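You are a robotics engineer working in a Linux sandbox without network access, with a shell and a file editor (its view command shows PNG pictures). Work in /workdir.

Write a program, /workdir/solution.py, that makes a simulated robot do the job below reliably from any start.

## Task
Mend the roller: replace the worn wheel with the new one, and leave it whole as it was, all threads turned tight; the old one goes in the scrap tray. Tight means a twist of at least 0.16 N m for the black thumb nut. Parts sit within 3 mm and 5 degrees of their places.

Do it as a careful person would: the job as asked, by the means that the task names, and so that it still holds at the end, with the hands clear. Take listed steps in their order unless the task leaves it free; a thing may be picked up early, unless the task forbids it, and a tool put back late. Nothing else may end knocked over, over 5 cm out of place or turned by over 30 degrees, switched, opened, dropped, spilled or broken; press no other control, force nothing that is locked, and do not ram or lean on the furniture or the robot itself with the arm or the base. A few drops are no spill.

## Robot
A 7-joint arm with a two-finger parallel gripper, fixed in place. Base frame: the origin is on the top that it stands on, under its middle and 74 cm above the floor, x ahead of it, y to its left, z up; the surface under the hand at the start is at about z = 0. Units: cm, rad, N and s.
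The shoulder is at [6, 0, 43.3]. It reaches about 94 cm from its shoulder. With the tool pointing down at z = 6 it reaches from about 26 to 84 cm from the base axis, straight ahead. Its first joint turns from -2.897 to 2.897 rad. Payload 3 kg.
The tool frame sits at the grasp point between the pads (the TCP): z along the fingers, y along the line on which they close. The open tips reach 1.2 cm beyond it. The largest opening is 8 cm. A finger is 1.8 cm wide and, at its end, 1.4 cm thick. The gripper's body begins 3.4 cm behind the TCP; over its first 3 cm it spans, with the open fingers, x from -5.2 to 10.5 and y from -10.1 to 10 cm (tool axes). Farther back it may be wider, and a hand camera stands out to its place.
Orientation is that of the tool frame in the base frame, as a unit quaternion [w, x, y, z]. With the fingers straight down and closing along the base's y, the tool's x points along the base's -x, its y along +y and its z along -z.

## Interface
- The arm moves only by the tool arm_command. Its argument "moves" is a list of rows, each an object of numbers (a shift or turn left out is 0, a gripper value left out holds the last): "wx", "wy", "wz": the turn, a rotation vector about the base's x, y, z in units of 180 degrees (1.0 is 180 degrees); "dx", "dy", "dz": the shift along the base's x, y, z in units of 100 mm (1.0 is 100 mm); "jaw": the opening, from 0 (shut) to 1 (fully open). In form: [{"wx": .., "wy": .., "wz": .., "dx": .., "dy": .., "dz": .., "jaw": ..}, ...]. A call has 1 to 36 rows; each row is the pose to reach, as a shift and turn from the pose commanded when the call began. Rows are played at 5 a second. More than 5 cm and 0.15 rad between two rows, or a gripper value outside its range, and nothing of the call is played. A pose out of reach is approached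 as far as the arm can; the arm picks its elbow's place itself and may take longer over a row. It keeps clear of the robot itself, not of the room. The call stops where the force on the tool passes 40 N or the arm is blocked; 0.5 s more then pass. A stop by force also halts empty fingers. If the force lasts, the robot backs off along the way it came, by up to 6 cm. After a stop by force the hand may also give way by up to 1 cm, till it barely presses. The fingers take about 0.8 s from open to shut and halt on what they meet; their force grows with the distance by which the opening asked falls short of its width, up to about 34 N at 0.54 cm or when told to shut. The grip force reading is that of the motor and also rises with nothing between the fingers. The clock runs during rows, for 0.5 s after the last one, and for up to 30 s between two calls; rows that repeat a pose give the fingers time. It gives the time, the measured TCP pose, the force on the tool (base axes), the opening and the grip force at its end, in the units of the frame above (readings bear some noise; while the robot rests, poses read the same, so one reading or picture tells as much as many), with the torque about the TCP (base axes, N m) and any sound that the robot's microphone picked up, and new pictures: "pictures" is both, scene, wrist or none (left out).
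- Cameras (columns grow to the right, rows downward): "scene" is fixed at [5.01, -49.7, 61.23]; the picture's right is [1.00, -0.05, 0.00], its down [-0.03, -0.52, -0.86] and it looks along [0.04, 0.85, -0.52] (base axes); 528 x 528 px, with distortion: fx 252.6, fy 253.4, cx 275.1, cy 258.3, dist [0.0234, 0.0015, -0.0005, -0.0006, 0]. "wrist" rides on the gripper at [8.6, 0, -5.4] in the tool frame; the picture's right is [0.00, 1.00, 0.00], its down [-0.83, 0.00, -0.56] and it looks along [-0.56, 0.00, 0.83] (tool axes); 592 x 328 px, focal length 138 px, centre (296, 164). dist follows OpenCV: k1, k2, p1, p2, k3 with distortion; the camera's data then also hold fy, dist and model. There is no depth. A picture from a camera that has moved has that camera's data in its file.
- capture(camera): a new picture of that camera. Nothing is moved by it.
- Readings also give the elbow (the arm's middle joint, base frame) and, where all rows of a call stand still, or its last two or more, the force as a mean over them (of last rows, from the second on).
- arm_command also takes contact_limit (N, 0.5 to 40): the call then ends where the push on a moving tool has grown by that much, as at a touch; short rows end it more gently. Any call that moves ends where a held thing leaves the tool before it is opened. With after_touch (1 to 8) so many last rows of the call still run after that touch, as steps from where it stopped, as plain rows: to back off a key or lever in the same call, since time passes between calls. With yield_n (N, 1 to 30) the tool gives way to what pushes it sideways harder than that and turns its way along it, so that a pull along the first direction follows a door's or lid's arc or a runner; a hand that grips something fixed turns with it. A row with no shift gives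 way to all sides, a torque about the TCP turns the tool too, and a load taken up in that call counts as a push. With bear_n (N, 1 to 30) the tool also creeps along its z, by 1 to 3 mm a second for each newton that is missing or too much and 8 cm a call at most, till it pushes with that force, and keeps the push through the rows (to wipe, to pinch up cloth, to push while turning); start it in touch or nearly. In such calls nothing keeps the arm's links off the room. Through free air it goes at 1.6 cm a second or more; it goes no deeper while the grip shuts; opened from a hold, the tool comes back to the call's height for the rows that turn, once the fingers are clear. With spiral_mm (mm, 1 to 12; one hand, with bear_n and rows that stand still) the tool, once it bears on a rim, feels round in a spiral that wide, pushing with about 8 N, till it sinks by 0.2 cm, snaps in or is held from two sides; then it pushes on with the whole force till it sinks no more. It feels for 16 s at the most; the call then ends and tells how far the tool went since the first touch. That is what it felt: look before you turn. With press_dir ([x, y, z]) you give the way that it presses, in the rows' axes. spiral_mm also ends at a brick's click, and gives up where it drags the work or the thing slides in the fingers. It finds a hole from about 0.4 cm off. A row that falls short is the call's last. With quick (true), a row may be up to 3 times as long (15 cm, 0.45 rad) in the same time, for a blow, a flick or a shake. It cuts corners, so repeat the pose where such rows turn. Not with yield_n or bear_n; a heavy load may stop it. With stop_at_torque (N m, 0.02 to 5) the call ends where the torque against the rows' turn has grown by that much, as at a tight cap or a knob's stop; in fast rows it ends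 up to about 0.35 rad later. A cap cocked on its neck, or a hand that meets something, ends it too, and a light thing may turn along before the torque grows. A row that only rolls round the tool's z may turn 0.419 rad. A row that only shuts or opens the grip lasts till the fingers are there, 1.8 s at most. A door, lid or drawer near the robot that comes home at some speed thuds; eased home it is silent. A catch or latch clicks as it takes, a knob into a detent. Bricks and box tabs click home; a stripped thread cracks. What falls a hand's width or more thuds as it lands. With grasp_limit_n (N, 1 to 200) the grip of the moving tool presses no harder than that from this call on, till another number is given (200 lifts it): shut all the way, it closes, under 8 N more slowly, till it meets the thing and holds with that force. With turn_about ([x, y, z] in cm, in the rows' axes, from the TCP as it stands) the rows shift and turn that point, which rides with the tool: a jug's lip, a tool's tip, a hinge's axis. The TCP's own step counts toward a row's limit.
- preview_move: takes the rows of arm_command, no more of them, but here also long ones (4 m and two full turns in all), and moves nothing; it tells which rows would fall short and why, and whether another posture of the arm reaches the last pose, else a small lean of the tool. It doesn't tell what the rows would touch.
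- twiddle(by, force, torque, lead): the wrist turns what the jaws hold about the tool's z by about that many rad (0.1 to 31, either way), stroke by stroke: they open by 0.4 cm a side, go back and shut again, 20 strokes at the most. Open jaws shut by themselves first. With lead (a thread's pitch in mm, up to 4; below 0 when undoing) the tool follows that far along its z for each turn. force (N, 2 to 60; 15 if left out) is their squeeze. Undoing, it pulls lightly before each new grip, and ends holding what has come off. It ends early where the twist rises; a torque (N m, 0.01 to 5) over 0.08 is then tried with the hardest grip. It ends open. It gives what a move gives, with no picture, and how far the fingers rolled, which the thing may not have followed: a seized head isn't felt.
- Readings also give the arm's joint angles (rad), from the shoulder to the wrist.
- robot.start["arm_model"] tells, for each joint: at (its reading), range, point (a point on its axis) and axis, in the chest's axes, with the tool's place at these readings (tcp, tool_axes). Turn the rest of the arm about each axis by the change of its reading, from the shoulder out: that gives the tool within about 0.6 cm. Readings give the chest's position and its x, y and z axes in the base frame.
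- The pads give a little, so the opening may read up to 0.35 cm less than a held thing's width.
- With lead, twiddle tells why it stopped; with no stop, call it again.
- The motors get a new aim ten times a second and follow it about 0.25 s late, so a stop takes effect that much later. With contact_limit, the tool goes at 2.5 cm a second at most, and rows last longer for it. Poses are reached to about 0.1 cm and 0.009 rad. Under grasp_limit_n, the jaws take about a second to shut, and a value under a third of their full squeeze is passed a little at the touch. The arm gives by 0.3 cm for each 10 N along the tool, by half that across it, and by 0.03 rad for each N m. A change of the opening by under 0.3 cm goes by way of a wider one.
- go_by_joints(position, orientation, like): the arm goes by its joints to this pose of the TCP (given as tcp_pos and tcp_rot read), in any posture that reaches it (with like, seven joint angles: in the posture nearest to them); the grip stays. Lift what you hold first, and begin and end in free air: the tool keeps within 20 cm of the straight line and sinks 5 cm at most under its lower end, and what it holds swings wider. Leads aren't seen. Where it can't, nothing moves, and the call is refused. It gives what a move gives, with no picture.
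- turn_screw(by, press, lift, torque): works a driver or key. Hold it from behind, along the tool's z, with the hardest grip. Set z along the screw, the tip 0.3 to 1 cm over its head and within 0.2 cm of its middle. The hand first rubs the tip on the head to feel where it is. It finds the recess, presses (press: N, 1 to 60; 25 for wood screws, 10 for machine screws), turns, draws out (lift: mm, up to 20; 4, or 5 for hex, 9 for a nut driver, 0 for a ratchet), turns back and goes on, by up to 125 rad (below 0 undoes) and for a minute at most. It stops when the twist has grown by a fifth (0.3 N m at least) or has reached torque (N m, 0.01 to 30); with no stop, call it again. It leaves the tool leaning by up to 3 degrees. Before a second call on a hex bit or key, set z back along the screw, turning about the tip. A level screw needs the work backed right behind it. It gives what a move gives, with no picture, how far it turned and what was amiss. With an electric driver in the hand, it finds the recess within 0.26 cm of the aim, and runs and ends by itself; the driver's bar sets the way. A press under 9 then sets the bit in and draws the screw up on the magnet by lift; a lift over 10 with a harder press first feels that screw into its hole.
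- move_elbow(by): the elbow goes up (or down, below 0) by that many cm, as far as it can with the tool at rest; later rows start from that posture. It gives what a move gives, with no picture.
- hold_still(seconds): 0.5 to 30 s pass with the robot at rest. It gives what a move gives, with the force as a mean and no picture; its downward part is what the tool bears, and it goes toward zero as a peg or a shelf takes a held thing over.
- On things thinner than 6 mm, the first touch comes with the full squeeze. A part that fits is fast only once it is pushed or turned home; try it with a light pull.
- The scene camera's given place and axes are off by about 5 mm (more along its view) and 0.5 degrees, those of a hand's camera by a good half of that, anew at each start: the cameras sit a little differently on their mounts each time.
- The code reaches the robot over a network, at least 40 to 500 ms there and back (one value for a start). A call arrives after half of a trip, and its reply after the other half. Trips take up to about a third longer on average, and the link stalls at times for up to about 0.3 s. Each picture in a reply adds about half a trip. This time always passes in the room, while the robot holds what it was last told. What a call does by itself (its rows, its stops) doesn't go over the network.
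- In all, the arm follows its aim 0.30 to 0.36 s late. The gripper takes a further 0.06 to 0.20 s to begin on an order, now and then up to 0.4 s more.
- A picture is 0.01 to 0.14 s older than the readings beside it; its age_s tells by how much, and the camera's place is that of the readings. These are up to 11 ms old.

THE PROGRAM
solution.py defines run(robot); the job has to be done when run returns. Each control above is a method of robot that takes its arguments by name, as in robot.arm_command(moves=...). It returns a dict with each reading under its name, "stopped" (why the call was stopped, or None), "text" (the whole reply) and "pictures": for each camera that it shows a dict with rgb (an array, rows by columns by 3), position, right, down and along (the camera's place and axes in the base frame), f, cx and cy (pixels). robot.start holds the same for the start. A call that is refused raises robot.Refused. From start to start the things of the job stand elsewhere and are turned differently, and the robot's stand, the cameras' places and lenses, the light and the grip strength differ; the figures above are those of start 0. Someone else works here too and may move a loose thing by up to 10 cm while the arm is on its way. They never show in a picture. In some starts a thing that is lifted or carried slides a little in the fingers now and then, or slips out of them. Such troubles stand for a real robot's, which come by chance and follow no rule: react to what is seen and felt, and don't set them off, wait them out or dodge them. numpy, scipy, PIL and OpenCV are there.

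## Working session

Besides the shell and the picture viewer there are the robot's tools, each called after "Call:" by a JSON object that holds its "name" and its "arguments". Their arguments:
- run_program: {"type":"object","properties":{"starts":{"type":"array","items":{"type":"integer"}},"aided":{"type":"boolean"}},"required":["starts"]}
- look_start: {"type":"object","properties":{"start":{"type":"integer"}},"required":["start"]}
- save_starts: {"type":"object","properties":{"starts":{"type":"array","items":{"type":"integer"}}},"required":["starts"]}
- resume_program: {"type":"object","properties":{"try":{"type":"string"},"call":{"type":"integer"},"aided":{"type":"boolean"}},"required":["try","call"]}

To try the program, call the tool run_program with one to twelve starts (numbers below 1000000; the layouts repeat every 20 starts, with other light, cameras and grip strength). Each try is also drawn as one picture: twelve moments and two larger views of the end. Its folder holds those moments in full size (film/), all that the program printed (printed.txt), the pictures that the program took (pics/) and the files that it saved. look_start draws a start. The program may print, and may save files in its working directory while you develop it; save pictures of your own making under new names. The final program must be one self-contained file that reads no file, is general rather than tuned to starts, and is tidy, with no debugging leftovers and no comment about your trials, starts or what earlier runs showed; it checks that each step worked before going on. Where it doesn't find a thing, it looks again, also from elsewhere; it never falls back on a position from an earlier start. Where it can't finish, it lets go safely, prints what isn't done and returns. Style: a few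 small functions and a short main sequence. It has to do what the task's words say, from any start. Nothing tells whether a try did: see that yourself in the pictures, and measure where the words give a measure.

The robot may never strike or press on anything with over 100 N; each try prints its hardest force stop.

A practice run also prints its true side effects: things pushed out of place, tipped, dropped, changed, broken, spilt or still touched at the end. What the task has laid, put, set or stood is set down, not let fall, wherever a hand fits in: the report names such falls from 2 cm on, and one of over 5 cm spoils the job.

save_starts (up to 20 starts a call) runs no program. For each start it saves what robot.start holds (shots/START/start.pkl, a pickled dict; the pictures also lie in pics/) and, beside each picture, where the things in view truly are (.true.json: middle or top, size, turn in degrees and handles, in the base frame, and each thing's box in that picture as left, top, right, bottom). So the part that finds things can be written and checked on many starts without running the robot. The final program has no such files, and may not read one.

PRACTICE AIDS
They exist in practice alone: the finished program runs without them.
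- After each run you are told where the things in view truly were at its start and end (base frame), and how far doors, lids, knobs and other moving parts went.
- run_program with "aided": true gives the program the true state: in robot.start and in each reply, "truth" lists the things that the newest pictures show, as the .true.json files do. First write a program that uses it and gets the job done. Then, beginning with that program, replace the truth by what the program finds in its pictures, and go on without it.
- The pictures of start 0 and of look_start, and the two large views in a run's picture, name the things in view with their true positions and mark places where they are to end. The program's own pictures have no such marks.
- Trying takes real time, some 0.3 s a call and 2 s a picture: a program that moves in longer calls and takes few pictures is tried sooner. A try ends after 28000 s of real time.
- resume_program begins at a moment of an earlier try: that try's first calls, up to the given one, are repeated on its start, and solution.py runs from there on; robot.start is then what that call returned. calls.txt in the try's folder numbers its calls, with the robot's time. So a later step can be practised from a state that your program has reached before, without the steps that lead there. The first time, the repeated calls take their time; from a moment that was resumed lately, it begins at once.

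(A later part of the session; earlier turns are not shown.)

```bash
cd /workdir && ls && ls dev runs && cat src/a_head.py src/b_view.py src/c_fit.py
```

```text
dev
pics
runs
shots
sol.py
solution.py
src
src_v1
start0
v
dev:
base.py
d2.py
data.py
e1.py
e2.py
e3.py
e4.py
e5.py
e6.py
e7.py
ev.sh
mk.sh
mont.py
mounts.pkl
pr.sh
slides.py
t1.py
t10.py
t2.py
t3.py
t4.py
t5.py
t6.py
t7.py
t8.py
t9.py
t_cal.py
t_fit.py
tail.py
x1.py
x2.py
x3.py

runs:
002_start0
003_start0
004_start0
005_start0
006_start0
007_start0
008_start0
009_start0
010_start1
010_start2
010_start5
011_start10
011_start11
011_start12
011_start13
011_start15
011_start19
011_start3
011_start4
011_start6
011_start7
011_start8
011_start9
012_start0
013_start1
013_start11
013_start12
013_start15
013_start19
013_start2
013_start3
013_start5
013_start6
013_start7
013_start8
013_start9
014_start2
014_start3
015_start2
015_start3
016_start2
017_start12
017_start3
"""Mend the centring roller: take off nut, collar and worn wheel, fit the new wheel, rebuild.

Lengths are in cm in the robot's base frame, whose z = 0 is the table top; angles are in rad.
"""
from collections import namedtuple
from functools import lru_cache
from itertools import product

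import cv2
import numpy as np
from scipy import ndimage, optimize
from scipy.spatial.transform import Rotation

# Every part is a ring. foot: radius of its lower end (the nut has a hub there); shown: the ends,
# from its middle, of the rim that a camera sees; hole: radius of the differently coloured middle
# of its face; seat: height of its middle on the roller; grip: how far over its middle it is held.
Part = namedtuple("Part", "name colour radius foot height shown hole seat grip")
NUT = Part("thumb nut", "black", 1.5, 0.7, 1.4, (-0.25, 0.65), 0.0, 11.6, 0.75)
COLLAR = Part("brass collar", "brass", 1.1, 1.1, 1.2, (-0.42, 0.6), 0.0, 10.2, 0.8)
WORN = Part("worn wheel", "faded or black", 2.6, 2.6, 2.6, (-1.15, 1.3), 1.3, 8.3, 1.05)
NEW = WORN._replace(name="new wheel", colour="blue")

Pose = namedtuple("Pose", "centre axis match")
Tray = namedtuple("Tray", "centre yaw match")

TIP = 12.2                           # height of the axle's tip
THREAD = 0.73                        # the nut's way from the start of its thread to its seat
PITCH = 1.25                         # mm
THREAD_TURN = 2 * np.pi * THREAD * 10 / PITCH
ROLLER_BODY = (3.5, 6.8)             # radius and height of what carries the axle
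TRAY_SIZE = np.array([13.0, 11.0, 3.0])
TRAY_FLOOR = 0.4
TIGHT = 0.26                         # N m
CARRY = 17.0                         # TCP height at which a held part clears the roller
SURVEY = 32.0                        # TCP height that clears the leaflets too
TRIES = 8
CELL = 0.4                           # grid step of the top views
UP = np.array([0.0, 0.0, 1.0])


class Setback(Exception):
    """A step went wrong in a way that another try may mend."""


class Slip(Setback):
    """The held part has left the fingers."""


class Trouble(Exception):
    """The job cannot go on."""


# ---------------------------------------------------------------- pictures

def ramp(value, zero, one):
    return np.clip((value - zero) / (one - zero), 0, 1)


def colour_maps(rgb, clear):
    """How much each pixel has each colour of the job (0 to 1), judged against gripper and table."""
    rows, cols = clear.shape
    rgb = np.float32(rgb) + 4
    gripper_body = rgb[int(0.9 * rows):, cols // 4:3 * cols // 4]
    shade = rgb / np.median(gripper_body.reshape(-1, 3), 0)
    level = np.log(shade)
    light = level.mean(-1)
    blue = level[..., 2] - level[..., 0]
    green = level[..., 1] - (level[..., 0] + level[..., 2]) / 2
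    calm_blue, calm_green = (cv2.GaussianBlur(c, (0, 0), 1.0) for c in (blue, green))
    bluish = ramp(calm_blue, 0.09, 0.16) * ramp(calm_blue, 0.55, 0.42)
    table_greens = calm_green[bluish * clear * ramp(light, -0.7, -0.5) > 0.9]
    greener = calm_green - (np.median(table_greens) if len(table_greens) > 2000 else 0.02)
    faded = bluish * ramp(greener, -0.012, -0.035)
    odd = abs(blue + 2.5 - cv2.medianBlur(np.uint8(np.clip(80 * (blue + 2.5), 0, 255)), 61) / 80)
    black = ramp(light, -0.7, -1.1) * ramp(abs(blue), 0.5, 0.25)
    return {
        "light": shade.mean(-1),
        "black": black,
        "blue": ramp(blue, 0.35, 0.8),
        "brass": ramp(blue, 0.1, -0.35) * ramp(green, 0.03, 0.09) * ramp(calm_green, 0.36, 0.28) * ramp(odd, 0.12, 0.28),
        "yellow": ramp(blue, -0.2, -0.6) * ramp(green, 0.05, 0.15),
        "faded": faded,
        "faded or black": np.maximum(faded, black),
        "table": bluish * ramp(greener, -0.04, -0.015) * ramp(light, -0.9, -0.7),
    }


def lattice(x, y, z):
    return np.array([[a, b, c] for a in x for b in y for c in z], float)


def grid(middle, reach, height, step=CELL):
    steps = np.arange(-reach, reach + step / 2, step)
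    x, y = np.meshgrid(middle[0] + steps, middle[1] + steps, indexing="ij")
    return np.dstack([x, y, np.full_like(x, height)])


def distance(points, place):
    """Distance seen from above."""
    return np.linalg.norm(points[..., :2] - place[:2], axis=-1)


def finger_points(gap, side):
    pad = lattice((-0.9, 0.9), side * (gap / 2 + np.array([0.0, 1.4])), (-0.9, 1.2))
    stem = lattice((-1.1, 1.1), side * (gap / 2 + np.array([0.3, 2.8])), (-3.4,))
    return np.vstack([pad, stem])


class View:
    """A wrist picture as colour maps; hiding: the solids, in the tool frame, that block the sight."""

    def __init__(self, picture, tool_pos, tool_rot, mount, hiding):
        self.picture, self.tool_pos, self.tool_rot = picture, tool_pos, tool_rot
        self.set_mount(mount)
        hidden = np.zeros(picture["rgb"].shape[:2], np.uint8)
        hidden[int(0.8 * len(hidden)):] = 1
        for solid in hiding:
            outline = self.project(tool_pos + tool_rot.apply(solid))
            cv2.fillConvexPoly(hidden, cv2.convexHull(np.int32(outline.round())), 1)
        self.clear = 1 - np.float32(cv2.dilate(hidden, np.ones((9, 9))))
        self.maps = colour_maps(picture["rgb"], self.clear)

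    def set_mount(self, mount):
        """mount: the camera's place in the tool frame, then the turn by which its given axes are off."""
        given = np.array([self.picture[name] for name in ("right", "down", "along")]).T
        self.place = self.tool_pos + self.tool_rot.apply(mount[:3])
        self.axes = given @ Rotation.from_rotvec(mount[3:]).as_matrix()

    def project(self, points):
        seen, pic = (points - self.place) @ self.axes, self.picture
        return pic["f"] * seen[..., :2] / np.maximum(seen[..., 2:], 1e-3) + [pic["cx"] - 0.5, pic["cy"] - 0.5]

    def sample(self, colour, points):
        """That colour at a grid of points in space; 0 where the camera doesn't show them."""
        pixels = np.float32(np.clip(self.project(points), -9, 9999))
        image = self.clear if colour is None else self.clear * self.maps[colour]
        return cv2.remap(image, pixels, None, cv2.INTER_LINEAR)


def ring_kernel(inner, outer, step=CELL):
    reach = int(outer / step) + 1
    radius = step * np.hypot(*np.mgrid[-reach:reach + 1, -reach:reach + 1])
    return np.uint8((radius >= inner) & (radius <= outer))


def ring_mean(top_view, inner, outer, step=CELL):
    ring = ring_kernel(inner, outer, step)
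    return cv2.filter2D(top_view, -1, ring / ring.sum())


def best_cell(score):
    return np.unravel_index(score.argmax(), score.shape)


def solve(residuals, start):
    return optimize.least_squares(lambda change: residuals(start + change), np.zeros(len(start)), x_scale=0.1,
                                  loss="soft_l1", f_scale=0.4, xtol=1e-3, ftol=1e-4, max_nfev=25).x + start


# ---------------------------------------------------------------- finding the parts

CIRCLE = np.array([[np.cos(a), np.sin(a)] for a in np.linspace(0, 2 * np.pi, 48, endpoint=False)])


def square_to(axis):
    """Two unit vectors at right angles to the axis and to each other."""
    return np.linalg.svd(axis[None])[2][1:]


def rims(centre, axis, radius, levels):
    rim = centre + radius * CIRCLE @ square_to(axis)
    return np.vstack([rim + level * axis for level in levels])


def depth(part, axis):
    """How far a part with this axis reaches below its middle."""
    edges = (part.radius, part.height / 2), (part.radius, part.shown[0]), (part.foot, -part.height / 2)
    return max(radius * np.hypot(*axis[:2]) - level * axis[2] for radius, level in edges)


def underside(part, pose):
    return pose.centre[2] - depth(part, pose.axis)


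def tilt(part, axis, up=UP):
    """The angle by which a part is off its right way up; only the nut has a wrong one."""
    cosine = up @ axis
    return np.arccos(np.clip(cosine if part == NUT else abs(cosine), -1, 1))


def outside(reaches, shape):
    """Distance in px from the convex outline of the shape, below 0 inside.

    reaches: how far each pixel lies along each direction of CIRCLE."""
    return (reaches - (CIRCLE @ shape.T).max(1, keepdims=True)).max(0)


class Patch:
    """The pixels round a part in one view, to compare with the part drawn at a trial pose."""

    def __init__(self, view, part, centre, axis, border):
        self.view, self.part = view, part
        shape = view.project(rims(centre, axis, part.radius, part.shown))
        size = view.clear.shape[::-1]
        low, high = (np.clip(np.int32(b), 0, size) for b in (shape.min(0) - border, shape.max(0) + border + 1))
        cols, rows = pixels = np.mgrid[low[0]:high[0], low[1]:high[1]].reshape(2, -1)
        keep = (view.clear[rows, cols] > 0) & (outside(CIRCLE @ pixels, shape) < border)
        self.reaches = CIRCLE @ pixels[:, keep]
        self.seen = view.maps[part.colour][rows[keep], cols[keep]]
        self.area = cv2.contourArea(cv2.convexHull(np.float32(shape)))

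    def drawn(self, centre, axis, swell):
        def cover(radius, levels, margin):
            shape = self.view.project(rims(centre, axis, radius, levels))
            return 0.5 - 0.5 * np.tanh(outside(self.reaches, shape) - margin)

        part = self.part
        drawn = cover(part.radius, part.shown, swell)
        if part.foot < part.radius:
            drawn = np.maximum(drawn, cover(part.foot, (-part.height / 2, 0.0), swell))
        if part.hole:
            drawn *= 1 - cover(part.hole, [np.sign(axis @ (self.view.place - centre)) * part.height / 2], -swell)
        return drawn

    def match(self, centre, axis, swell=0.0):
        """Overlap of the drawn and the seen part, 0 to 1; 0 where it is mostly out of sight."""
        drawn = self.drawn(centre, axis, swell)
        if drawn.sum() <= 0.4 * self.area:
            return 0.0
        return np.minimum(drawn, self.seen).sum() / np.maximum(drawn, self.seen).sum()


def fit_part(part, views, centre, axis=UP, spread=(2, 2, 0.6), tilt_spread=0.2):
    """The pose that explains the views best, near a guess that is good to about these spreads."""
    scale, sideways = np.r_[spread, tilt_spread, tilt_spread, 0.4], square_to(axis)

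    def unpack(values):
        change = values * np.minimum(scale, 1)
        up = axis + change[3:5] @ sideways
        return centre + change[:3], up / np.linalg.norm(up), change[5]

    def residuals(values):
        middle, up, swell = unpack(values)
        sunk = max(0.0, depth(part, up) - middle[2])
        errors = [patch.drawn(middle, up, swell) - patch.seen for patch in patches]
        return np.concatenate(errors + [0.5 * values / np.maximum(scale, 1), [20 * sunk]])

    values = np.zeros(6)
    for border in (7, 3):
        patches = [Patch(view, part, *unpack(values)[:2], border) for view in views]
        values = solve(residuals, values)
    middle, up, swell = unpack(values)
    return Pose(middle, up, min(Patch(view, part, middle, up, 4).match(middle, up, swell) for view in views))


def fit_loose(part, views, foot):
    """Fit a part that lies about on this point: flat, on its side or upside down."""
    axes = [UP] + [np.r_[way, 0.0] for way in CIRCLE[:24:6]]
    if part == NUT:
        axes += [-axis for axis in axes]
    poses = [fit_part(part, views, foot + UP * depth(part, axis), axis) for axis in axes]
    return max(poses, key=lambda pose: pose.match + 0.04 * abs(pose.axis[2])
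               - 0.15 * abs(underside(part, pose) - foot[2]))


def likeness(view, part, points):
    """For each point of a level grid, how well the top of the part lying there would show."""
    top = view.sample(part.colour, points)
    return ring_mean(top, 1.1 * part.hole, 0.85 * part.radius) - ring_mean(top, part.radius + 0.4, part.radius + 1.2)


def peaks(score, points, least):
    """The places of the local maxima of a top view, the highest first."""
    tops = (score == ndimage.maximum_filter(score, int(4 / CELL))) & (score > least)
    return points[tops][np.argsort(-score[tops])]


# ---------------------------------------------------------------- finding the roller and the tray

def spot_roller(views, near):
    """The place where at least two views show the black nut over the worn wheel, or None."""
    points, wheel_tops = grid(near, 28, TIP), grid(near, 28, WORN.seat + WORN.height / 2)
    scores = [np.minimum(likeness(view, NUT, points),
                         1.5 * ring_mean(view.sample("faded", wheel_tops), 1.7, WORN.radius)) for view in views]
    for place in peaks(np.sort(scores, 0)[-2], points, 0.2):
        tips = [tip for tip in (axle_tip(view, place) for view in views) if tip is not None]
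        if len(tips) >= 2:
            return np.median(tips, 0)[:2]
    return None


def axle_tip(view, near):
    """Where the view shows the axle's bright tip in the dark nut, close to this place; or None."""
    step = 0.05
    points = grid(near, 3.5, TIP, step)
    light = view.sample("light", points)
    contrast = ring_mean(light, 0, 0.25, step) - cv2.dilate(light, ring_kernel(0.8, 1.1, step))
    contrast[distance(points, near) > 2] = 0
    best = best_cell(contrast)
    if contrast[best] < 0.08:
        return None
    weight = ramp(light, light[best] - 0.7 * contrast[best], light[best] - 0.2 * contrast[best])
    weight *= distance(points, points[best]) < 0.7
    return np.tensordot(weight, points, 2) / weight.sum()


def calibrate(views, near, mount):
    """The axle's place and the camera's true mount, from views of the tip from several sides."""
    scale = np.array([1, 1, 1, 0.02, 0.02, 0.02])
    tips = [axle_tip(view, near) for view in views]
    sightings = [(view, view.project(tip)) for view, tip in zip(views, tips) if tip is not None]

    def misses(values):
        for view in views:
            view.set_mount(mount + values[2:] * scale)
        return np.ravel([view.project(np.r_[near + values[:2], TIP]) - pixel for view, pixel in sightings])

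    values = solve(lambda values: np.r_[misses(values), values[2:]], np.zeros(8))
    if np.sum(np.abs(misses(values)).reshape(-1, 2).max(1) < 1.0) < len(views) - 1:
        raise Setback("the views of the axle disagree")
    return near + values[:2], mount + values[2:] * scale


def tray_outline(points, centre, yaw):
    """Distance of the points from the outer rim of a tray standing so; below 0 inside."""
    axes = np.array([[np.cos(yaw), np.sin(yaw)], [-np.sin(yaw), np.cos(yaw)]])
    return (np.abs((points[..., :2] - centre) @ axes.T) - TRAY_SIZE[:2] / 2).max(-1)


def find_tray(view, near, reach):
    """The best place for the yellow tray within reach of this place; its match is about 1 if seen whole."""
    foot, rim = grid(near, reach + 9, 0.0), grid(near, reach + 9, TRAY_SIZE[2])
    yellow, shown = (np.minimum(view.sample(colour, foot), view.sample(colour, rim)) for colour in ("yellow", None))
    found = []
    for yaw in np.arange(0, np.pi, np.pi / 18):
        edge = tray_outline(grid((0, 0), 24 * CELL, 0.0), np.zeros(2), yaw)
        inside, around = np.float32(edge < 0), np.float32((edge > 0) & (edge < 1.5))
        score = (cv2.filter2D(yellow, -1, inside - around) - 0.3 * cv2.filter2D(shown - yellow, -1, inside))
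        found.append(Tray(foot[best_cell(score)][:2], yaw, score.max() / inside.sum()))
    tray = max(found, key=lambda tray: tray.match)
    edge = (abs(tray_outline(foot, tray.centre, tray.yaw)) < 2) & (shown > 0.9)

    def misses(change):
        outline = tray_outline(foot[edge], tray.centre + change[:2], tray.yaw + change[2] / 6)
        return np.r_[0.5 - 0.5 * np.tanh(outline / 0.3) - yellow[edge], 0.3 * change]

    change = solve(misses, np.zeros(3))
    return Tray(tray.centre + change[:2], tray.yaw + change[2] / 6, tray.match)
```

```bash
cd /workdir && cat src/d_bench.py src/e_arm.py
```

```text
# ---------------------------------------------------------------- room for the hand

def clearance(free):
    return CELL * ndimage.distance_transform_edt(free)


def bearing(place):
    return np.arctan2(place[1], place[0])


def at_height(place, height):
    return np.r_[place[:2], height]


def down(yaw, lean=0.0):
    """Fingers down, their tips leaning toward yaw; the camera is on the side away from yaw."""
    return Rotation.from_euler("yz", [np.pi - lean, yaw])


def erect(rot):
    """This orientation without its lean."""
    return down(bearing(rot.apply([0, 1, 0])) - np.pi / 2)


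@lru_cache
def hand_points(gap):
    palm = lattice(np.linspace(-3, 3, 6), np.linspace(-10.1, 10.1, 17), [-3.4])
    body = lattice(np.linspace(-5.2, 4.2, 9), np.linspace(-10.1, 10.1, 17), (-4.4, -6.4))
    camera = lattice(np.linspace(5.5, 10.5, 5), np.linspace(-2.5, 2.5, 5), (-3.9, -6.4))
    wrist = rims(np.zeros(3), UP, 6.0, (-10, -16, -22, -28))[::3]
    corners = [finger_points(gap, side) for side in (-1, 1)]
    fingers = [(ends[:, None] + ends).reshape(-1, 3) / 2 for ends in corners]
    return np.vstack([palm, body, camera, wrist, *fingers])


def opening(part):
    return 2 * part.radius + 1.6


def grasp_point(part, pose, rot, offset):
    """The TCP that takes the part this far off the pads' middle, the tips just off what it lies on."""
    tcp, fingers = pose.centre - rot.apply([offset, 0, part.grip]), rot.apply(UP)
    tips = (tcp + rot.apply(finger_points(0.0, 1)))[:, 2].min()
    return tcp + fingers / fingers[2] * max(0.0, max(0.0, underside(part, pose)) + 0.25 - tips)


def rest_point(part, held, rot, foot):
    """The TCP at which a part, whose pose in the tool frame is held, stands on this point."""
    return foot + UP * depth(part, rot.apply(held.axis)) - rot.apply(held.centre)


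def cheapest_first(ways):
    return [way[1:] for way in sorted(ways, key=lambda way: way[0])]


TURNS = np.arange(-12, 12) * np.pi / 12          # of the hand, from facing away from the base
GRASP_LEANS = (0.0, 0.2, 0.4, -0.3, -0.6, -0.8)
REST_LEANS = np.arange(-21, 7) * 0.05
REST_UPS = np.array([down(0.0, lean).inv().apply(UP) for lean in REST_LEANS])


class Bench:
    """What stands round the roller. room: how far each place is from walls, leaflets and edges."""

    def __init__(self, views, axle, tray):
        self.axle, self.tray, self.stack = axle, tray, [WORN, COLLAR, NUT]
        self.points = grid(axle, 52, 0.0)
        bare = np.max([view.sample("table", self.points) for view in views], 0) > 0.5
        patches, _ = ndimage.label(cv2.morphologyEx(np.uint8(bare), cv2.MORPH_OPEN, ring_kernel(0, 0.9)))
        bare = patches == np.bincount(patches[patches > 0], minlength=2).argmax()
        low = bare | (distance(self.points, axle) < 7) | (tray_outline(self.points, tray.centre, tray.yaw) < 1)
        self.room = clearance(clearance(~low) < 7) - 7
        self.handy = 22 - abs(distance(self.points, np.zeros(2)) - 54)
        self.yard = self.free_place(bare, axle, 9)
        self.look_alikes = {part: self.coloured_like(part, views) for part in self.stack}

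    def coloured_like(self, part, views):
        """Top view of what has the colour of a part that is still on the roller."""
        seen, shown = (sum(view.sample(colour, self.points + UP) for view in views) for colour in (part.colour, None))
        alike = (seen > 0.5 * shown + 0.2) & (distance(self.points, self.axle) > 8)
        return clearance(~alike) < 1.2

    def room_at(self, points):
        cells = (np.atleast_2d(points)[:, :2] - self.points[0, 0, :2]) / CELL
        return ndimage.map_coordinates(self.room, cells.T, order=1, mode="nearest")

    def free_place(self, bare, near, wanted):
        """A place of bare table, near this one, where the hand can work all round."""
        space = np.minimum.reduce([clearance(bare), self.room - 7, distance(self.points, self.axle) - 10, self.handy])
        best = best_cell(np.minimum(space, wanted) - 0.3 * distance(self.points, near))
        if space[best] < 3:
            raise Setback("there is no free place on the table")
        return self.points[best]

    def turning_place(self, near):
        """The nearest place over which the hand can turn and lean."""
        away = np.where((self.room > 11.5) & (self.handy > 4), distance(self.points, near), np.inf)
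        return near if away.min() < 1 else self.points[best_cell(-away)]

    def crowding(self, tcp, rot, gap, view):
        """A cost for the hand coming near to what stands here, or down on what the view shows lying about."""
        points = tcp + rot.apply(hand_points(gap))
        out, z = distance(points, self.axle), points[:, 2]
        roller = [ROLLER_BODY, (0.5, TIP)] + [(part.radius, part.seat + part.height / 2) for part in self.stack]
        overlaps = [np.minimum(radius - out, top - z) for radius, top in roller]
        rim = 0.2 - abs(tray_outline(points, self.tray.centre, self.tray.yaw) + 0.2)
        overlaps += [np.minimum(rim, TRAY_SIZE[2] - z), 1 - np.minimum(0.15 * z, 1.5) - self.room_at(points)]
        tips = np.array([tcp + rot.apply(finger_points(gap, side)[1:8:2]) for side in (-1, 1)])
        under_tips = np.mean(view.sample(None, tips) - view.sample("table", tips) + 3 * view.sample("blue", tips))
        ground = points[None] * [1, 1, 0] + UP
        under_body = (view.sample(None, ground) - view.sample("table", ground))[0] @ ((z < 3.6) & (distance(points, tcp) > 5.5))
        return sum(max(0.0, overlap.max() + 1) ** 2 for overlap in overlaps) + 0.4 * under_tips + 0.1 * under_body

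    def holds(self, part, pose, view, tried):
        """All ways (TCP, orientation) to take a part from this pose and get it level, the best first."""
        ways = []
        for turn, lean in product(TURNS, GRASP_LEANS):
            rot = down(bearing(pose.centre) + turn, lean)
            axis = rot.inv().apply(pose.axis)
            failed = sum((rot * old.inv()).magnitude() < 0.5 for old in tried)
            cost = 8 * axis[1] ** 2 + 3 * tilt(part, axis, REST_UPS).min() + 0.5 * failed
            cost += 1.2 * abs(lean) + 0.05 * abs(turn)
            placings = []
            for offset in (0.0, -0.5, 0.5):
                tcp = grasp_point(part, pose, rot, offset)
                weak = 0.6 * abs(offset) + 2.5 * (pose.centre - tcp) @ rot.apply(UP)
                placings.append((cost + weak + self.crowding(tcp, rot, opening(part), view), tcp, rot))
            ways.append(min(placings, key=lambda way: way[0]))
        return cheapest_first(ways)

    def rests(self, part, held, foot, view):
        """All ways (TCP, orientation) to set a held part on this point as level as may be, the best first."""
        hand, ways = hand_points(opening(part)), []
        for lean in REST_LEANS[np.argsort(tilt(part, held.axis, REST_UPS))]:
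            rot = down(0.0, lean)
            if (rest_point(part, held, rot, np.zeros(3)) + rot.apply(hand))[:, 2].min() > -0.4:
                break
        for turn in TURNS:
            rot = down(bearing(foot) + turn, lean)
            tcp = rest_point(part, held, rot, foot)
            ways.append((self.crowding(tcp, rot, opening(part), view) + 0.05 * abs(turn), tcp, rot))
        return cheapest_first(ways)


# ---------------------------------------------------------------- the arm

class Arm:
    """Moves to poses of the base frame, and notices when what it holds is gone. aim: the commanded pose."""

    def __init__(self, robot):
        self.robot, self.held = robot, None
        self.read(robot.start)
        self.roll_middle = np.mean(robot.start["arm_model"]["range"][-1])
        camera = robot.start["pictures"]["wrist"]["position"]
        self.mount = np.r_[self.rot.inv().apply(camera - self.pos), 0, 0, 0]

    def read(self, reply, aim=None):
        """Take in a reply; aim: the pose now commanded, if the call has run as it was given."""
        self.reply, self.stopped, self.gap = reply, reply["stopped"] or "", reply["finger_gap"]
        self.pos = np.array(reply["tcp_pos"], float)
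        self.rot = Rotation.from_quat(np.roll(reply["tcp_rot"], -1))
        if aim is not None and "on the row's line" in self.stopped:
            way = aim[0] - self.aim[0]
            self.aim = self.aim[0] + way * (way @ (self.pos - self.aim[0])) / max(way @ way, 1e-9), self.aim[1]
        elif aim is None or self.stopped or "out of reach" in reply["text"]:
            self.aim = self.pos, self.rot
        else:
            self.aim = aim
        if self.held and ("left the tool" in self.stopped or not self.has(self.held)):
            part, self.held = self.held, None
            raise Slip(f"the {part.name} left the fingers")

    def has(self, part):
        return abs(self.gap + 0.1 - 2 * part.radius) < 0.5 and self.reply["grip_force"] > 5

    def path(self, stops, step, turn_step=0.13):
        """Poses from the commanded one through these stops, round the way that the wrist can turn."""
        poses, roll = [], self.reply["joint angles"][-1]
        for (start, start_rot), (pos, rot) in zip([self.aim] + stops, stops):
            change = rot * start_rot.inv()
            spin = 2 * np.arctan2(*change.as_quat()[2:])
            roll += bearing(pos) - bearing(start) - spin
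            whole_turns = 2 * np.pi * np.round((roll - self.roll_middle) / (2 * np.pi))
            spin, roll = spin + whole_turns, roll - whole_turns
            swing = (Rotation.from_rotvec(-spin * UP) * change).as_rotvec()
            count = int(max(np.linalg.norm(pos - start) / step, (abs(spin) + np.linalg.norm(swing)) / turn_step)) + 1
            poses += [(start + (pos - start) * t, Rotation.from_rotvec(spin * t * UP) * Rotation.from_rotvec(swing * t)
                       * start_rot) for t in np.arange(1, count + 1) / count]
        return poses

    def rows(self, poses):
        start, start_rot = self.aim
        return [dict(zip(("dx", "dy", "dz", "wx", "wy", "wz"),
                         map(float, np.r_[(pos - start) / 10, (rot * start_rot.inv()).as_rotvec() / np.pi])))
                for pos, rot in poses]

    def reaches(self, stops):
        return "every row is in reach" in self.robot.preview_move(moves=self.rows(self.path(stops, 15.0, 0.5)))["text"]

    def feel(self, pos, rot=None, step=3.0, **options):
        """Move straight to a pose; tell whether something stopped the tool on the way."""
        poses = self.path([(pos, self.aim[1] if rot is None else rot)], step)
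        poses += poses[-1:] * 2
        while poses:
            leg, poses = poses[:23], poses[23:]
            self.read(self.robot.arm_command(moves=self.rows(leg), **options), leg[-1])
            if self.aim is not leg[-1]:
                break
        return bool(self.stopped)

    def move(self, pos, rot=None, step=3.0, **options):
        """Move through free air. A slow move that ends off its aim shows that the aim has drifted."""
        if self.feel(pos, rot, step, **options):
            raise Setback(f"the hand was stopped: {self.stopped}")
        miss = np.linalg.norm(self.pos - pos)
        if miss > (0.18 if step <= 0.5 else 0.8):
            self.aim = self.pos, self.aim[1]
        if miss > 0.8 or (rot is not None and (rot * self.rot.inv()).magnitude() > 0.1):
            raise Setback("the hand fell short of its aim")

    def rise(self, height, **options):
        if self.aim[0][2] < height - 0.1:
            self.move(at_height(self.aim[0], height), **options)

    def untwist(self, place):
        """If the wrist has turned over, go by the joints to the usual posture, high over this place."""
        if abs(self.reply["joint angles"][4]) > 2.3:
            self.feel(self.aim[0] + 8 * UP)
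            self.read(self.robot.go_by_joints(position=at_height(place, SURVEY).tolist(),
                                              orientation=np.roll(down(bearing(place)).as_quat(), 1).tolist(),
                                              like=[float(bearing(place)), 0.2, 0.0, 2.2, 0.0, 0.7, 0.0]))

    def work(self, control, **options):
        """Run a control that moves the tool by itself; gives the reason why it stopped."""
        self.read(control(**options))
        return self.stopped

    def open(self, gap):
        self.held = None
        self.read(self.robot.arm_command(moves=[{"jaw": min(1.0, gap / 8)}]), self.aim)

    def close_on(self, part):
        self.read(self.robot.arm_command(moves=[{"jaw": 0.0}], grasp_limit_n=25), self.aim)
        if self.stopped or not self.has(part):
            self.open(opening(part))
            raise Setback(f"the fingers missed the {part.name}")
        self.held = part

    def look(self):
        hiding = [finger_points(self.gap, side) for side in (-1, 1)]
        if self.held:
            hiding.append(rims(np.zeros(3), UP, self.held.radius + 0.6, (-0.3, self.held.height + 0.8)))
        picture = self.robot.capture(camera="wrist")["pictures"]["wrist"]
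        return View(picture, self.pos, self.rot, self.mount, hiding)

    def look_from(self, place, height, turn=0.0):
        self.move(at_height(place, height), down(bearing(place) + turn))
        return self.look()
```

```bash
cd /workdir && cat src/f_job.py; cat dev/tail.py dev/mk.sh dev/d2.py dev/ev.sh
```

```text
# ---------------------------------------------------------------- looking round

def locate_tray(arm):
    """Look round from where the hand is, then from either side of it, till the tray shows."""
    arm.rise(SURVEY)
    start = bearing(arm.pos)
    for side in (0.0, 0.5, -0.5):
        place = 48 * np.array([np.cos(start + side), np.sin(start + side)]) if side else arm.pos
        for turn in (0.0, 1.3, -1.3):
            view = arm.look_from(place, max(SURVEY, arm.aim[0][2]), turn)
            tray = find_tray(view, place, 50)
            if tray.match > 0.55:
                return tray, view
    raise Setback("the scrap tray is nowhere to be seen")


def locate_roller(arm, tray):
    """Look from several places by the tray till the roller shows; gives its place and the views."""
    views = []
    for nearer, turn in ((0.9, 0.0), (1.0, 0.8), (1.0, -0.8), (0.8, 1.2), (0.8, -1.2), (0.9, 3.0)):
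        views.append(arm.look_from(nearer * tray.centre, SURVEY, turn))
        axle = spot_roller(views, tray.centre) if len(views) > 1 else None
        if axle is not None:
            return axle, views
    raise Setback("the roller is nowhere to be seen")


def survey(arm):
    """Find tray and roller, calibrate the camera on the axle, and map the table."""
    tray, first_view = locate_tray(arm)
    axle, by_tray = locate_roller(arm, tray)
    stations = ((SURVEY, 3.0), (SURVEY, 1.0), (22, 0.0), (14.5, -1.5), (14.5, 1.6), (14.5, 0.0))
    by_axle = [arm.look_from(axle, height, turn) for height, turn in stations]
    axle, arm.mount = calibrate(by_axle, axle, arm.mount)
    return Bench([first_view] + by_tray + by_axle, axle, find_tray(by_tray[0], tray.centre, 10))


def persist(arm, step):
    """Run a step, and begin it anew after each setback."""
    for _ in range(TRIES):
        try:
            return step()
        except (Setback, arm.robot.Refused) as setback:
            reason = str(setback)
            print(f"Setback: {reason}.")
    raise Trouble(reason)


# ---------------------------------------------------------------- handling the parts

class Job:
    """The steps of the repair. Each raises Setback where its check fails."""

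    def __init__(self, arm, bench):
        self.arm, self.bench = arm, bench
        self.upright = down(bearing(bench.axle))
        self.last_place = {part: bench.axle for part in (NUT, COLLAR, WORN, NEW)}
        self.in_hand = None              # pose of the held part in the tool frame
        self.tried = []                  # orientations of the grasps that have just failed

    def on_axle(self, height):
        return at_height(self.bench.axle, height)

    def route(self, place, rot, height):
        """The stops on the way to this height over a place: above the roller, turning where there is room."""
        start, start_rot = self.arm.aim
        stops = [(start, start_rot), (place, rot)]
        if (rot * start_rot.inv()).magnitude() > 0.05:
            first, second = self.bench.turning_place(start), self.bench.turning_place(place)
            stops[1:1] = [(first, start_rot), (first, erect(start_rot)), (second, erect(rot)), (second, rot)]
        cruise = max(CARRY, height, start[2])
        stops = [(at_height(pos, cruise), turned) for pos, turned in stops] + [(at_height(place, height), rot)]
        return [(pos, turned) for (pos, turned), before in zip(stops, [self.arm.aim] + stops)
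                if np.linalg.norm(pos - before[0]) > 0.1 or (turned * before[1].inv()).magnitude() > 0.005]

    def travel(self, place, rot, height=CARRY):
        for stop in self.route(place, rot, height):
            self.arm.move(*stop)

    def look_at(self, place, height=CARRY, turn=0.0):
        place = self.bench.turning_place(place)
        self.travel(place, down(bearing(place) + turn), height)
        return self.arm.look()

    def first_in_reach(self, ways):
        """The first of these poses (TCP, orientation) that the arm reaches with a little to spare."""
        for tcp, rot in ways[:60]:
            if self.arm.reaches(self.route(1.015 * tcp, rot, tcp[2])):
                return tcp, rot
        raise Setback("the place is out of reach")

    # ------------------------------------------------------------ finding

    def vantages(self, part):
        """Views for a search: from over the part's last place first, then from all round."""
        bench, last = self.bench, self.last_place[part]
        yield self.look_at(last)
        for place, height in ((last, 24), (bench.yard, 24), (bench.axle, SURVEY), (bench.tray.centre, 24)):
            for turn in (0.0, 1.6, 3.1, -1.6):
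                yield self.look_at(place, height, turn)

    def footings(self, part, view):
        """Points on which the view suggests that the part lies: on the table, then on the roller."""
        bench, last = self.bench, self.last_place[part]
        tops = bench.points + UP * (part.height + 0.2)
        score = likeness(view, part, tops) - 0.005 * distance(tops, last)
        score[(bench.room < 0.3) | bench.look_alikes.get(part, False)] = 0
        feet = [at_height(top, 0.0) for top in peaks(score, tops, 0.15)[:4]]
        for level in (ROLLER_BODY[1], COLLAR.seat, TIP - 0.8):
            tops = grid(bench.axle, 6, level + part.height)
            score = likeness(view, part, tops) * (distance(tops, bench.axle) < 3)
            feet += [at_height(top, level) for top in peaks(score, tops, 0.3)]
        return feet

    def inspect(self, part, foot, view):
        """Look at a place from side after side; gives the pose that two views agree on best, and these."""
        found = []
        for turn in (1.6, 3.1, -1.6, 0.0):
            views = [view, self.look_at(foot, CARRY, turn)]
            found.append((fit_loose(part, views, foot), views))
            view = views[1]
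            if found[-1][0].match > 0.7:
                break
        return max(found, key=lambda pair: pair[0].match)

    def find(self, part):
        """The part's pose and the views that show it."""
        for view in self.vantages(part):
            guesses = [(fit_part(part, [view], foot + UP * part.height / 2), foot) for foot in self.footings(part, view)]
            for guess, foot in sorted(guesses, key=lambda pair: -pair[0].match)[:3]:
                if guess.match > 0.45:
                    pose, views = self.inspect(part, at_height(guess.centre, foot[2]), view)
                    if pose.match > 0.5:
                        self.last_place[part] = pose.centre
                        return pose, views
        raise Setback(f"the {part.name} is nowhere to be seen")

    # ------------------------------------------------------------ taking

    def grip(self, part, pose):
        """Shut the fingers, which centre the part between them, and note how it sits."""
        self.arm.close_on(part)
        to_tool, unmoved = self.arm.rot.inv(), np.array([1, 0, 1])
        flat = abs(pose.axis[2]) > (0.998 if part.hole else 0.96)
        axis = to_tool.apply(np.sign(pose.axis[2]) * UP if flat else pose.axis) * unmoved
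        self.in_hand = Pose(to_tool.apply(pose.centre - self.arm.pos) * unmoved, axis / np.linalg.norm(axis), 1.0)
        self.tried = []

    def pick_up(self, part, pose, views):
        """Take a loose part, after a last look from close by."""
        arm = self.arm
        tcp, rot = self.first_in_reach(self.bench.holds(part, pose, views[-1], self.tried))
        offset = rot.inv().apply(pose.centre - tcp)[0]
        self.tried.append(rot)
        self.travel(tcp, rot)
        arm.open(opening(part))
        arm.move(tcp + 4 * UP, contact_limit=8)
        close = arm.look()
        seen = fit_part(part, views + [close], pose.centre, pose.axis, (0.5, 0.5, 0.5))
        if seen.match > 0.6:
            pose = seen
        elif close.sample("table", grid(pose.centre, 0.6 * part.radius, pose.centre[2], 0.2)).mean() > 0.25:
            raise Setback(f"the {part.name} is no longer where it lay")
        tcp = grasp_point(part, pose, rot, offset)
        arm.move(tcp + 3 * UP, step=0.5, contact_limit=8)
        if arm.feel(tcp, step=0.3, contact_limit=5):
            if arm.pos[2] > tcp[2] + 0.45:
                raise Setback(f"the fingers met something beside the {part.name}")
            arm.rise(arm.pos[2] + 0.25)
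        self.grip(part, pose)
        arm.rise(tcp[2] + 3, step=1.0)

    def unscrew(self):
        for _ in range(8):
            said = self.arm.work(self.arm.robot.twiddle, by=-31, force=20, lead=-PITCH)
            if "come off" in said:
                return
            if said:
                raise Setback(f"unscrewing stopped: {said}")
        raise Setback("the nut does not come off")

    def take_off(self, part, middle):
        """Draw a part, whose middle is at this height, off the axle; the nut is unscrewed first."""
        arm = self.arm
        self.travel(self.bench.axle, self.upright)
        arm.open(opening(part) + 0.6)
        arm.move(self.on_axle(middle + part.grip + 2), contact_limit=8)
        arm.move(self.on_axle(middle + part.grip), step=0.4, contact_limit=8)
        self.bench.stack = [other for other in self.bench.stack if other != part]
        if part == NUT:
            self.unscrew()
            middle = arm.pos[2] - part.grip
        self.grip(part, Pose(self.on_axle(middle), UP, 1.0))
        arm.move(self.on_axle(TIP + part.height / 2 + part.grip + 1), step=0.5, contact_limit=20)

    def fetch(self, part):
        """Take the part from wherever it is. Held aslant, it is put down flatter and taken anew."""
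        if part in self.bench.stack:
            return self.take_off(part, part.seat)
        for _ in range(5):
            pose, views = self.find(part)
            if distance(pose.centre, self.bench.axle) < 0.6 and pose.centre[2] > ROLLER_BODY[1]:
                return self.take_off(part, max(part.seat, pose.centre[2]))
            self.pick_up(part, pose, views)
            if tilt(part, self.upright.apply(self.in_hand.axis)) < 0.07:
                return None
            self.park(part)
        raise Setback(f"the {part.name} does not come to lie flat")

    # ------------------------------------------------------------ putting

    def hover(self, part, foot, view):
        """Bring the held part over this point; gives the TCP at which it will stand on it."""
        tcp, rot = self.first_in_reach(self.bench.rests(part, self.in_hand, foot, view))
        self.travel(tcp, rot)
        self.arm.move(tcp + 5 * UP, contact_limit=5)
        return tcp

    def set_down(self, part, tcp):
        """Lower the held part till it touches, with the TCP about here, and let go."""
        arm = self.arm
        arm.move(tcp + 1.6 * UP, step=0.5, contact_limit=5)
        if not arm.feel(tcp - 1.5 * UP, step=0.2, contact_limit=3):
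            raise Setback(f"nothing bears the {part.name}")
        self.last_place[part] = arm.pos + arm.rot.apply(self.in_hand.centre)
        arm.open(2 * part.radius + 1.2)
        arm.rise(arm.pos[2] + 4, step=1.0)

    def park(self, part):
        """Set the held part down on bare table."""
        bench = self.bench
        view = self.look_at(bench.yard)
        place = bench.free_place(view.sample("table", bench.points) > 0.5, bench.yard, 5.5)
        self.set_down(part, self.hover(part, place, view))

    def note_tray(self, view):
        """Note where the view shows the tray; tell whether it has been moved."""
        before, tray = self.bench.tray, find_tray(view, self.bench.tray.centre, 14)
        if tray.match < 0.2:
            raise Setback("the scrap tray is out of sight")
        self.bench.tray = tray
        return distance(tray.centre, before.centre) > 1

    def is_scrapped(self, view):
        tray = self.bench.tray
        tops = grid(tray.centre, 10, TRAY_FLOOR + WORN.height)
        return np.max(likeness(view, WORN, tops) * (tray_outline(tops, tray.centre, tray.yaw) < -2)) > 0.4

    def scrap(self, part):
        """Set the held wheel down in the middle of the tray, and see that it lies there."""
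        for _ in range(4):
            view = self.look_at(self.bench.axle, 24)
            self.note_tray(view)
            tcp = self.hover(part, at_height(self.bench.tray.centre, TRAY_FLOOR), view)
            if not self.note_tray(self.arm.look()):
                self.set_down(part, tcp)
                if self.is_scrapped(self.arm.look()):
                    return
                break
        raise Setback(f"the {part.name} is not lying in the tray")

    def slide_on(self, part, middle):
        """Bring the held part over the axle and feel it down till its middle is at this height."""
        arm, rot = self.arm, self.upright
        home = rest_point(part, self.in_hand, rot, self.on_axle(middle - part.height / 2))
        self.travel(home, rot)
        arm.move(rest_point(part, self.in_hand, rot, self.on_axle(TIP + 0.9)), step=0.5)
        arm.feel(home - 0.6 * UP, step=0.2, contact_limit=3)
        for attempt, width in enumerate((2.5, 3, 5, 7, 3)):
            if arm.pos[2] < home[2] + 0.5 and (attempt > 0 or part != NUT):
                break
            arm.work(arm.robot.arm_command, moves=[{}] * 3, bear_n=8, spiral_mm=width)
        if abs(arm.pos[2] - home[2]) > 0.5 or distance(arm.pos, home) > 0.9:
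            raise Setback(f"the {part.name} does not go on the axle as it should")
        self.last_place[part] = self.bench.axle
        arm.open(opening(part))

    def tighten(self):
        """Run the nut down its thread till the twist is reached, and once more to be sure."""
        arm, turned, stops = self.arm, 0.0, 0
        for lift in (0.8, 0.0):
            arm.move(self.on_axle(NUT.seat + THREAD + NUT.grip + lift), step=0.3)
        while stops < 2:
            said = arm.work(arm.robot.twiddle, by=2 if stops else 31, force=20, lead=PITCH, torque=TIGHT)
            turned += abs(arm.reply["fingers rolled"])
            stops = stops + 1 if "rose to the torque" in said else 0
            if (said and not stops) or turned > 2 * THREAD_TURN:
                raise Setback("the nut does not take on its thread")

    def mount(self, part):
        """Put the held part on the axle, the nut tight, and see that it sits at its height."""
        self.slide_on(part, part.seat + (THREAD if part == NUT else 0.0))
        if part == NUT:
            self.tighten()
        self.arm.move(self.on_axle(14.5), step=0.5)
        pose = fit_part(part, [self.arm.look()], self.on_axle(part.seat), UP, (0.02, 0.02, 1.0), 0.01)
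        if pose.match < 0.4 or not -0.5 < pose.centre[2] - part.seat < 0.3:
            raise Setback(f"the {part.name} is not in its seat")
        self.bench.stack.append(part)

    # ------------------------------------------------------------ whole steps

    def clear_hand(self):
        self.arm.untwist(self.bench.yard)
        self.arm.rise(CARRY, step=1.5)
        if self.arm.held:
            self.park(self.arm.held)

    def shift(self, part, deliver):
        try:
            self.clear_hand()
            self.fetch(part)
            deliver(self, part)
        except Slip:
            self.last_place[part] = self.arm.pos
            self.arm.open(opening(part))
            self.arm.robot.hold_still(seconds=2)
            raise

    def confirm_scrap(self):
        """See that the worn wheel still lies in the tray, and put it back if it does not."""
        self.clear_hand()
        view = self.look_at(self.bench.tray.centre, SURVEY)
        self.note_tray(view)
        if not self.is_scrapped(view):
            self.shift(WORN, Job.scrap)


# ---------------------------------------------------------------- the repair

STEPS = (("take off the thumb nut", NUT, Job.park),
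         ("take off the collar", COLLAR, Job.park),
         ("put the worn wheel in the scrap tray", WORN, Job.scrap),
         ("fit the new wheel", NEW, Job.mount),
         ("fit the collar", COLLAR, Job.mount),
         ("screw the thumb nut on tight", NUT, Job.mount))


def withdraw(arm):
    """Lower anything still held till it is borne, let go, and lift the hand clear."""
    if arm.held:
        arm.held = None
        arm.feel(at_height(arm.aim[0], 1.0), step=0.3, contact_limit=3)
        arm.open(min(8, arm.gap + 1.5))
    arm.rise(SURVEY)


def run(robot):
    arm, to_do = Arm(robot), list(STEPS)
    try:
        job = Job(arm, persist(arm, lambda: survey(arm)))
        while to_do:
            persist(arm, lambda: job.shift(*to_do[0][1:]))
            to_do.pop(0)
        to_do.append(("make sure that the worn wheel lies in the scrap tray",))
        persist(arm, job.confirm_scrap)
        print("Done: the new wheel is on, the nut is tight and the worn wheel is in the scrap tray.")
    except Trouble as trouble:
        print(f"Stopped, as {trouble}. Not done: {'; '.join(step[0] for step in to_do)}.")
    try:
        persist(arm, lambda: withdraw(arm))
    except Trouble as trouble:
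        print(f"The hand is not clear, as {trouble}.")


# ======== dev harness
import pickle as _pk, sys as _sys, traceback as _tb, time as _time, builtins as _bi
_LOG = []; _F = open("log.txt", "w")
def _note(*a): _bi.print(*a, file=_F, flush=True)
def print(*a): _note("PRINT", *a); _bi.print(*a)
class _Spy:
    def __init__(s, r):
        s._r = r; s.start = r.start; s.Refused = r.Refused; s.n = 0; s._keep("start", {}, r.start, "")
    def _keep(s, name, kw, rep, where):
        d = dict(rep); d["pictures"] = {k: dict(v, rgb=cv2.imencode(".png", v["rgb"])[1]) for k, v in (rep.get("pictures") or {}).items()}
        _LOG.append((name, kw, d, where))
    def __getattr__(s, name):
        f = getattr(s._r, name)
        def call(**kw):
            st = [x.name for x in _tb.extract_stack()[:-1] if x.filename == _tb.extract_stack()[-1].filename]
            where = ">".join(x for x in st if x not in ("run", "_run", "<module>", "feel", "move", "shift"))
            rep = _HOOK(s._r, name, kw, st, f) if _HOOK else f(**kw)
            s.n += 1; s._keep(name, kw, rep, where)
            if name == "preview_move": _note(s.n, where, "PREVIEW", rep["text"][:300].replace("\n", " | "))
            elif name == "capture": _note(s.n, where, "PIC")
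            else: _note(s.n, where, name if name != "arm_command" else len(kw["moves"]), rep["clock"], rep["tcp_pos"], "gap", rep["finger_gap"], "F", rep["wrist_force"], rep.get("fingers rolled", ""), (rep["stopped"] or "")[:60])
            return rep
        return call
def _wrap(name):
    f = globals()[name]
    def g(*a, **k):
        r = f(*a, **k)
        if name == "fit_part": _note("    fit", a[0].name, len(a[1]), r.centre.round(2), "tilt %.0f match %.2f" % (np.degrees(np.arccos(min(1, abs(r.axis[2])))), r.match))
        else: _note("    " + name, r)
        return r
    globals()[name] = g
for _n in ("fit_part", "find_tray", "calibrate", "spot_roller"): _wrap(_n)
_HOOK = None
_run = run
def run(robot):
    np.set_printoptions(precision=2, suppress=True, linewidth=200)
    try: _run(_Spy(robot))
    except Exception: _note(_tb.format_exc()); raise
    finally: _pk.dump(_LOG, open("log.pkl", "wb"))
#!/bin/bash
cd /workdir; cat src/[a-z]_*.py > sol.py; cat sol.py dev/tail.py $1 > solution.py; python3 -c "import sol"
"""loader for unaided logs"""
import pickle, glob, cv2, numpy as np, sys, time
sys.path.insert(0,'/workdir'); sys.path.insert(0,'/workdir/dev')
import sol
from data import sheet, paint, overlay, topview
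from scipy.spatial.transform import Rotation as Rot
np.set_printoptions(precision=2,suppress=True,linewidth=200)
def load(run):
    L=pickle.load(open(run+'/log.pkl','rb')); out={}; last=None
    for n,(name,kw,rep,where) in enumerate(L):
        if 'tcp_pos' in rep and name not in('capture','preview_move'): last=rep
        if name=='capture':
            cam=list(rep['pictures'])[0]
            pic=dict(rep['pictures'][cam]); pic['rgb']=cv2.imdecode(pic['rgb'],1)
            out[n]=dict(pic=pic,cam=cam,p=np.array(last['tcp_pos']),rot=Rot.from_quat(np.roll(last['tcp_rot'],-1)),gap=last['finger_gap'],where=where,n=n)
    return out,L
def mount_of(run):
    import re
    for l in open(run+'/log.txt'):
        if l.strip().startswith('calibrate'):
            x=[float(a) for a in re.findall(r'-?\d+\.\d*(?:e-?\d+)?',l)]
            return np.array(x[:2]),np.array(x[2:])
def V(e,mount,held=None):
    hide=[sol.finger_points(e['gap'],s) for s in (-1,1)]
    if held: hide.append(sol.rims(np.zeros(3),sol.UP,held.radius+0.3,(-0.3,held.height+0.5)))
    return sol.View(e['pic'],e['p'],e['rot'],mount,hide)
#!/bin/bash
# short event list of runs
for d in "$@"; do echo "== $d $(grep -c PIC $d/log.txt) pics, spirals $(grep -c 'slide_on>work' $d/log.txt), parks $(grep -c 'park>look' $d/log.txt), previews $(grep -c PREVIEW $d/log.txt), minmatch $(grep -o 'fit .* 2 .*match.*' $d/log.txt | awk '{print $NF}' | sort -n | head -1), rolled $(grep 'tighten>work' $d/log.txt | sed 's/.*\] //' | awk '{s+=$1} END {print s}')"; grep -E "PRINT|Error|HOOK" $d/log.txt | grep -v "PRINT Done" | cut -c1-200; done
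```

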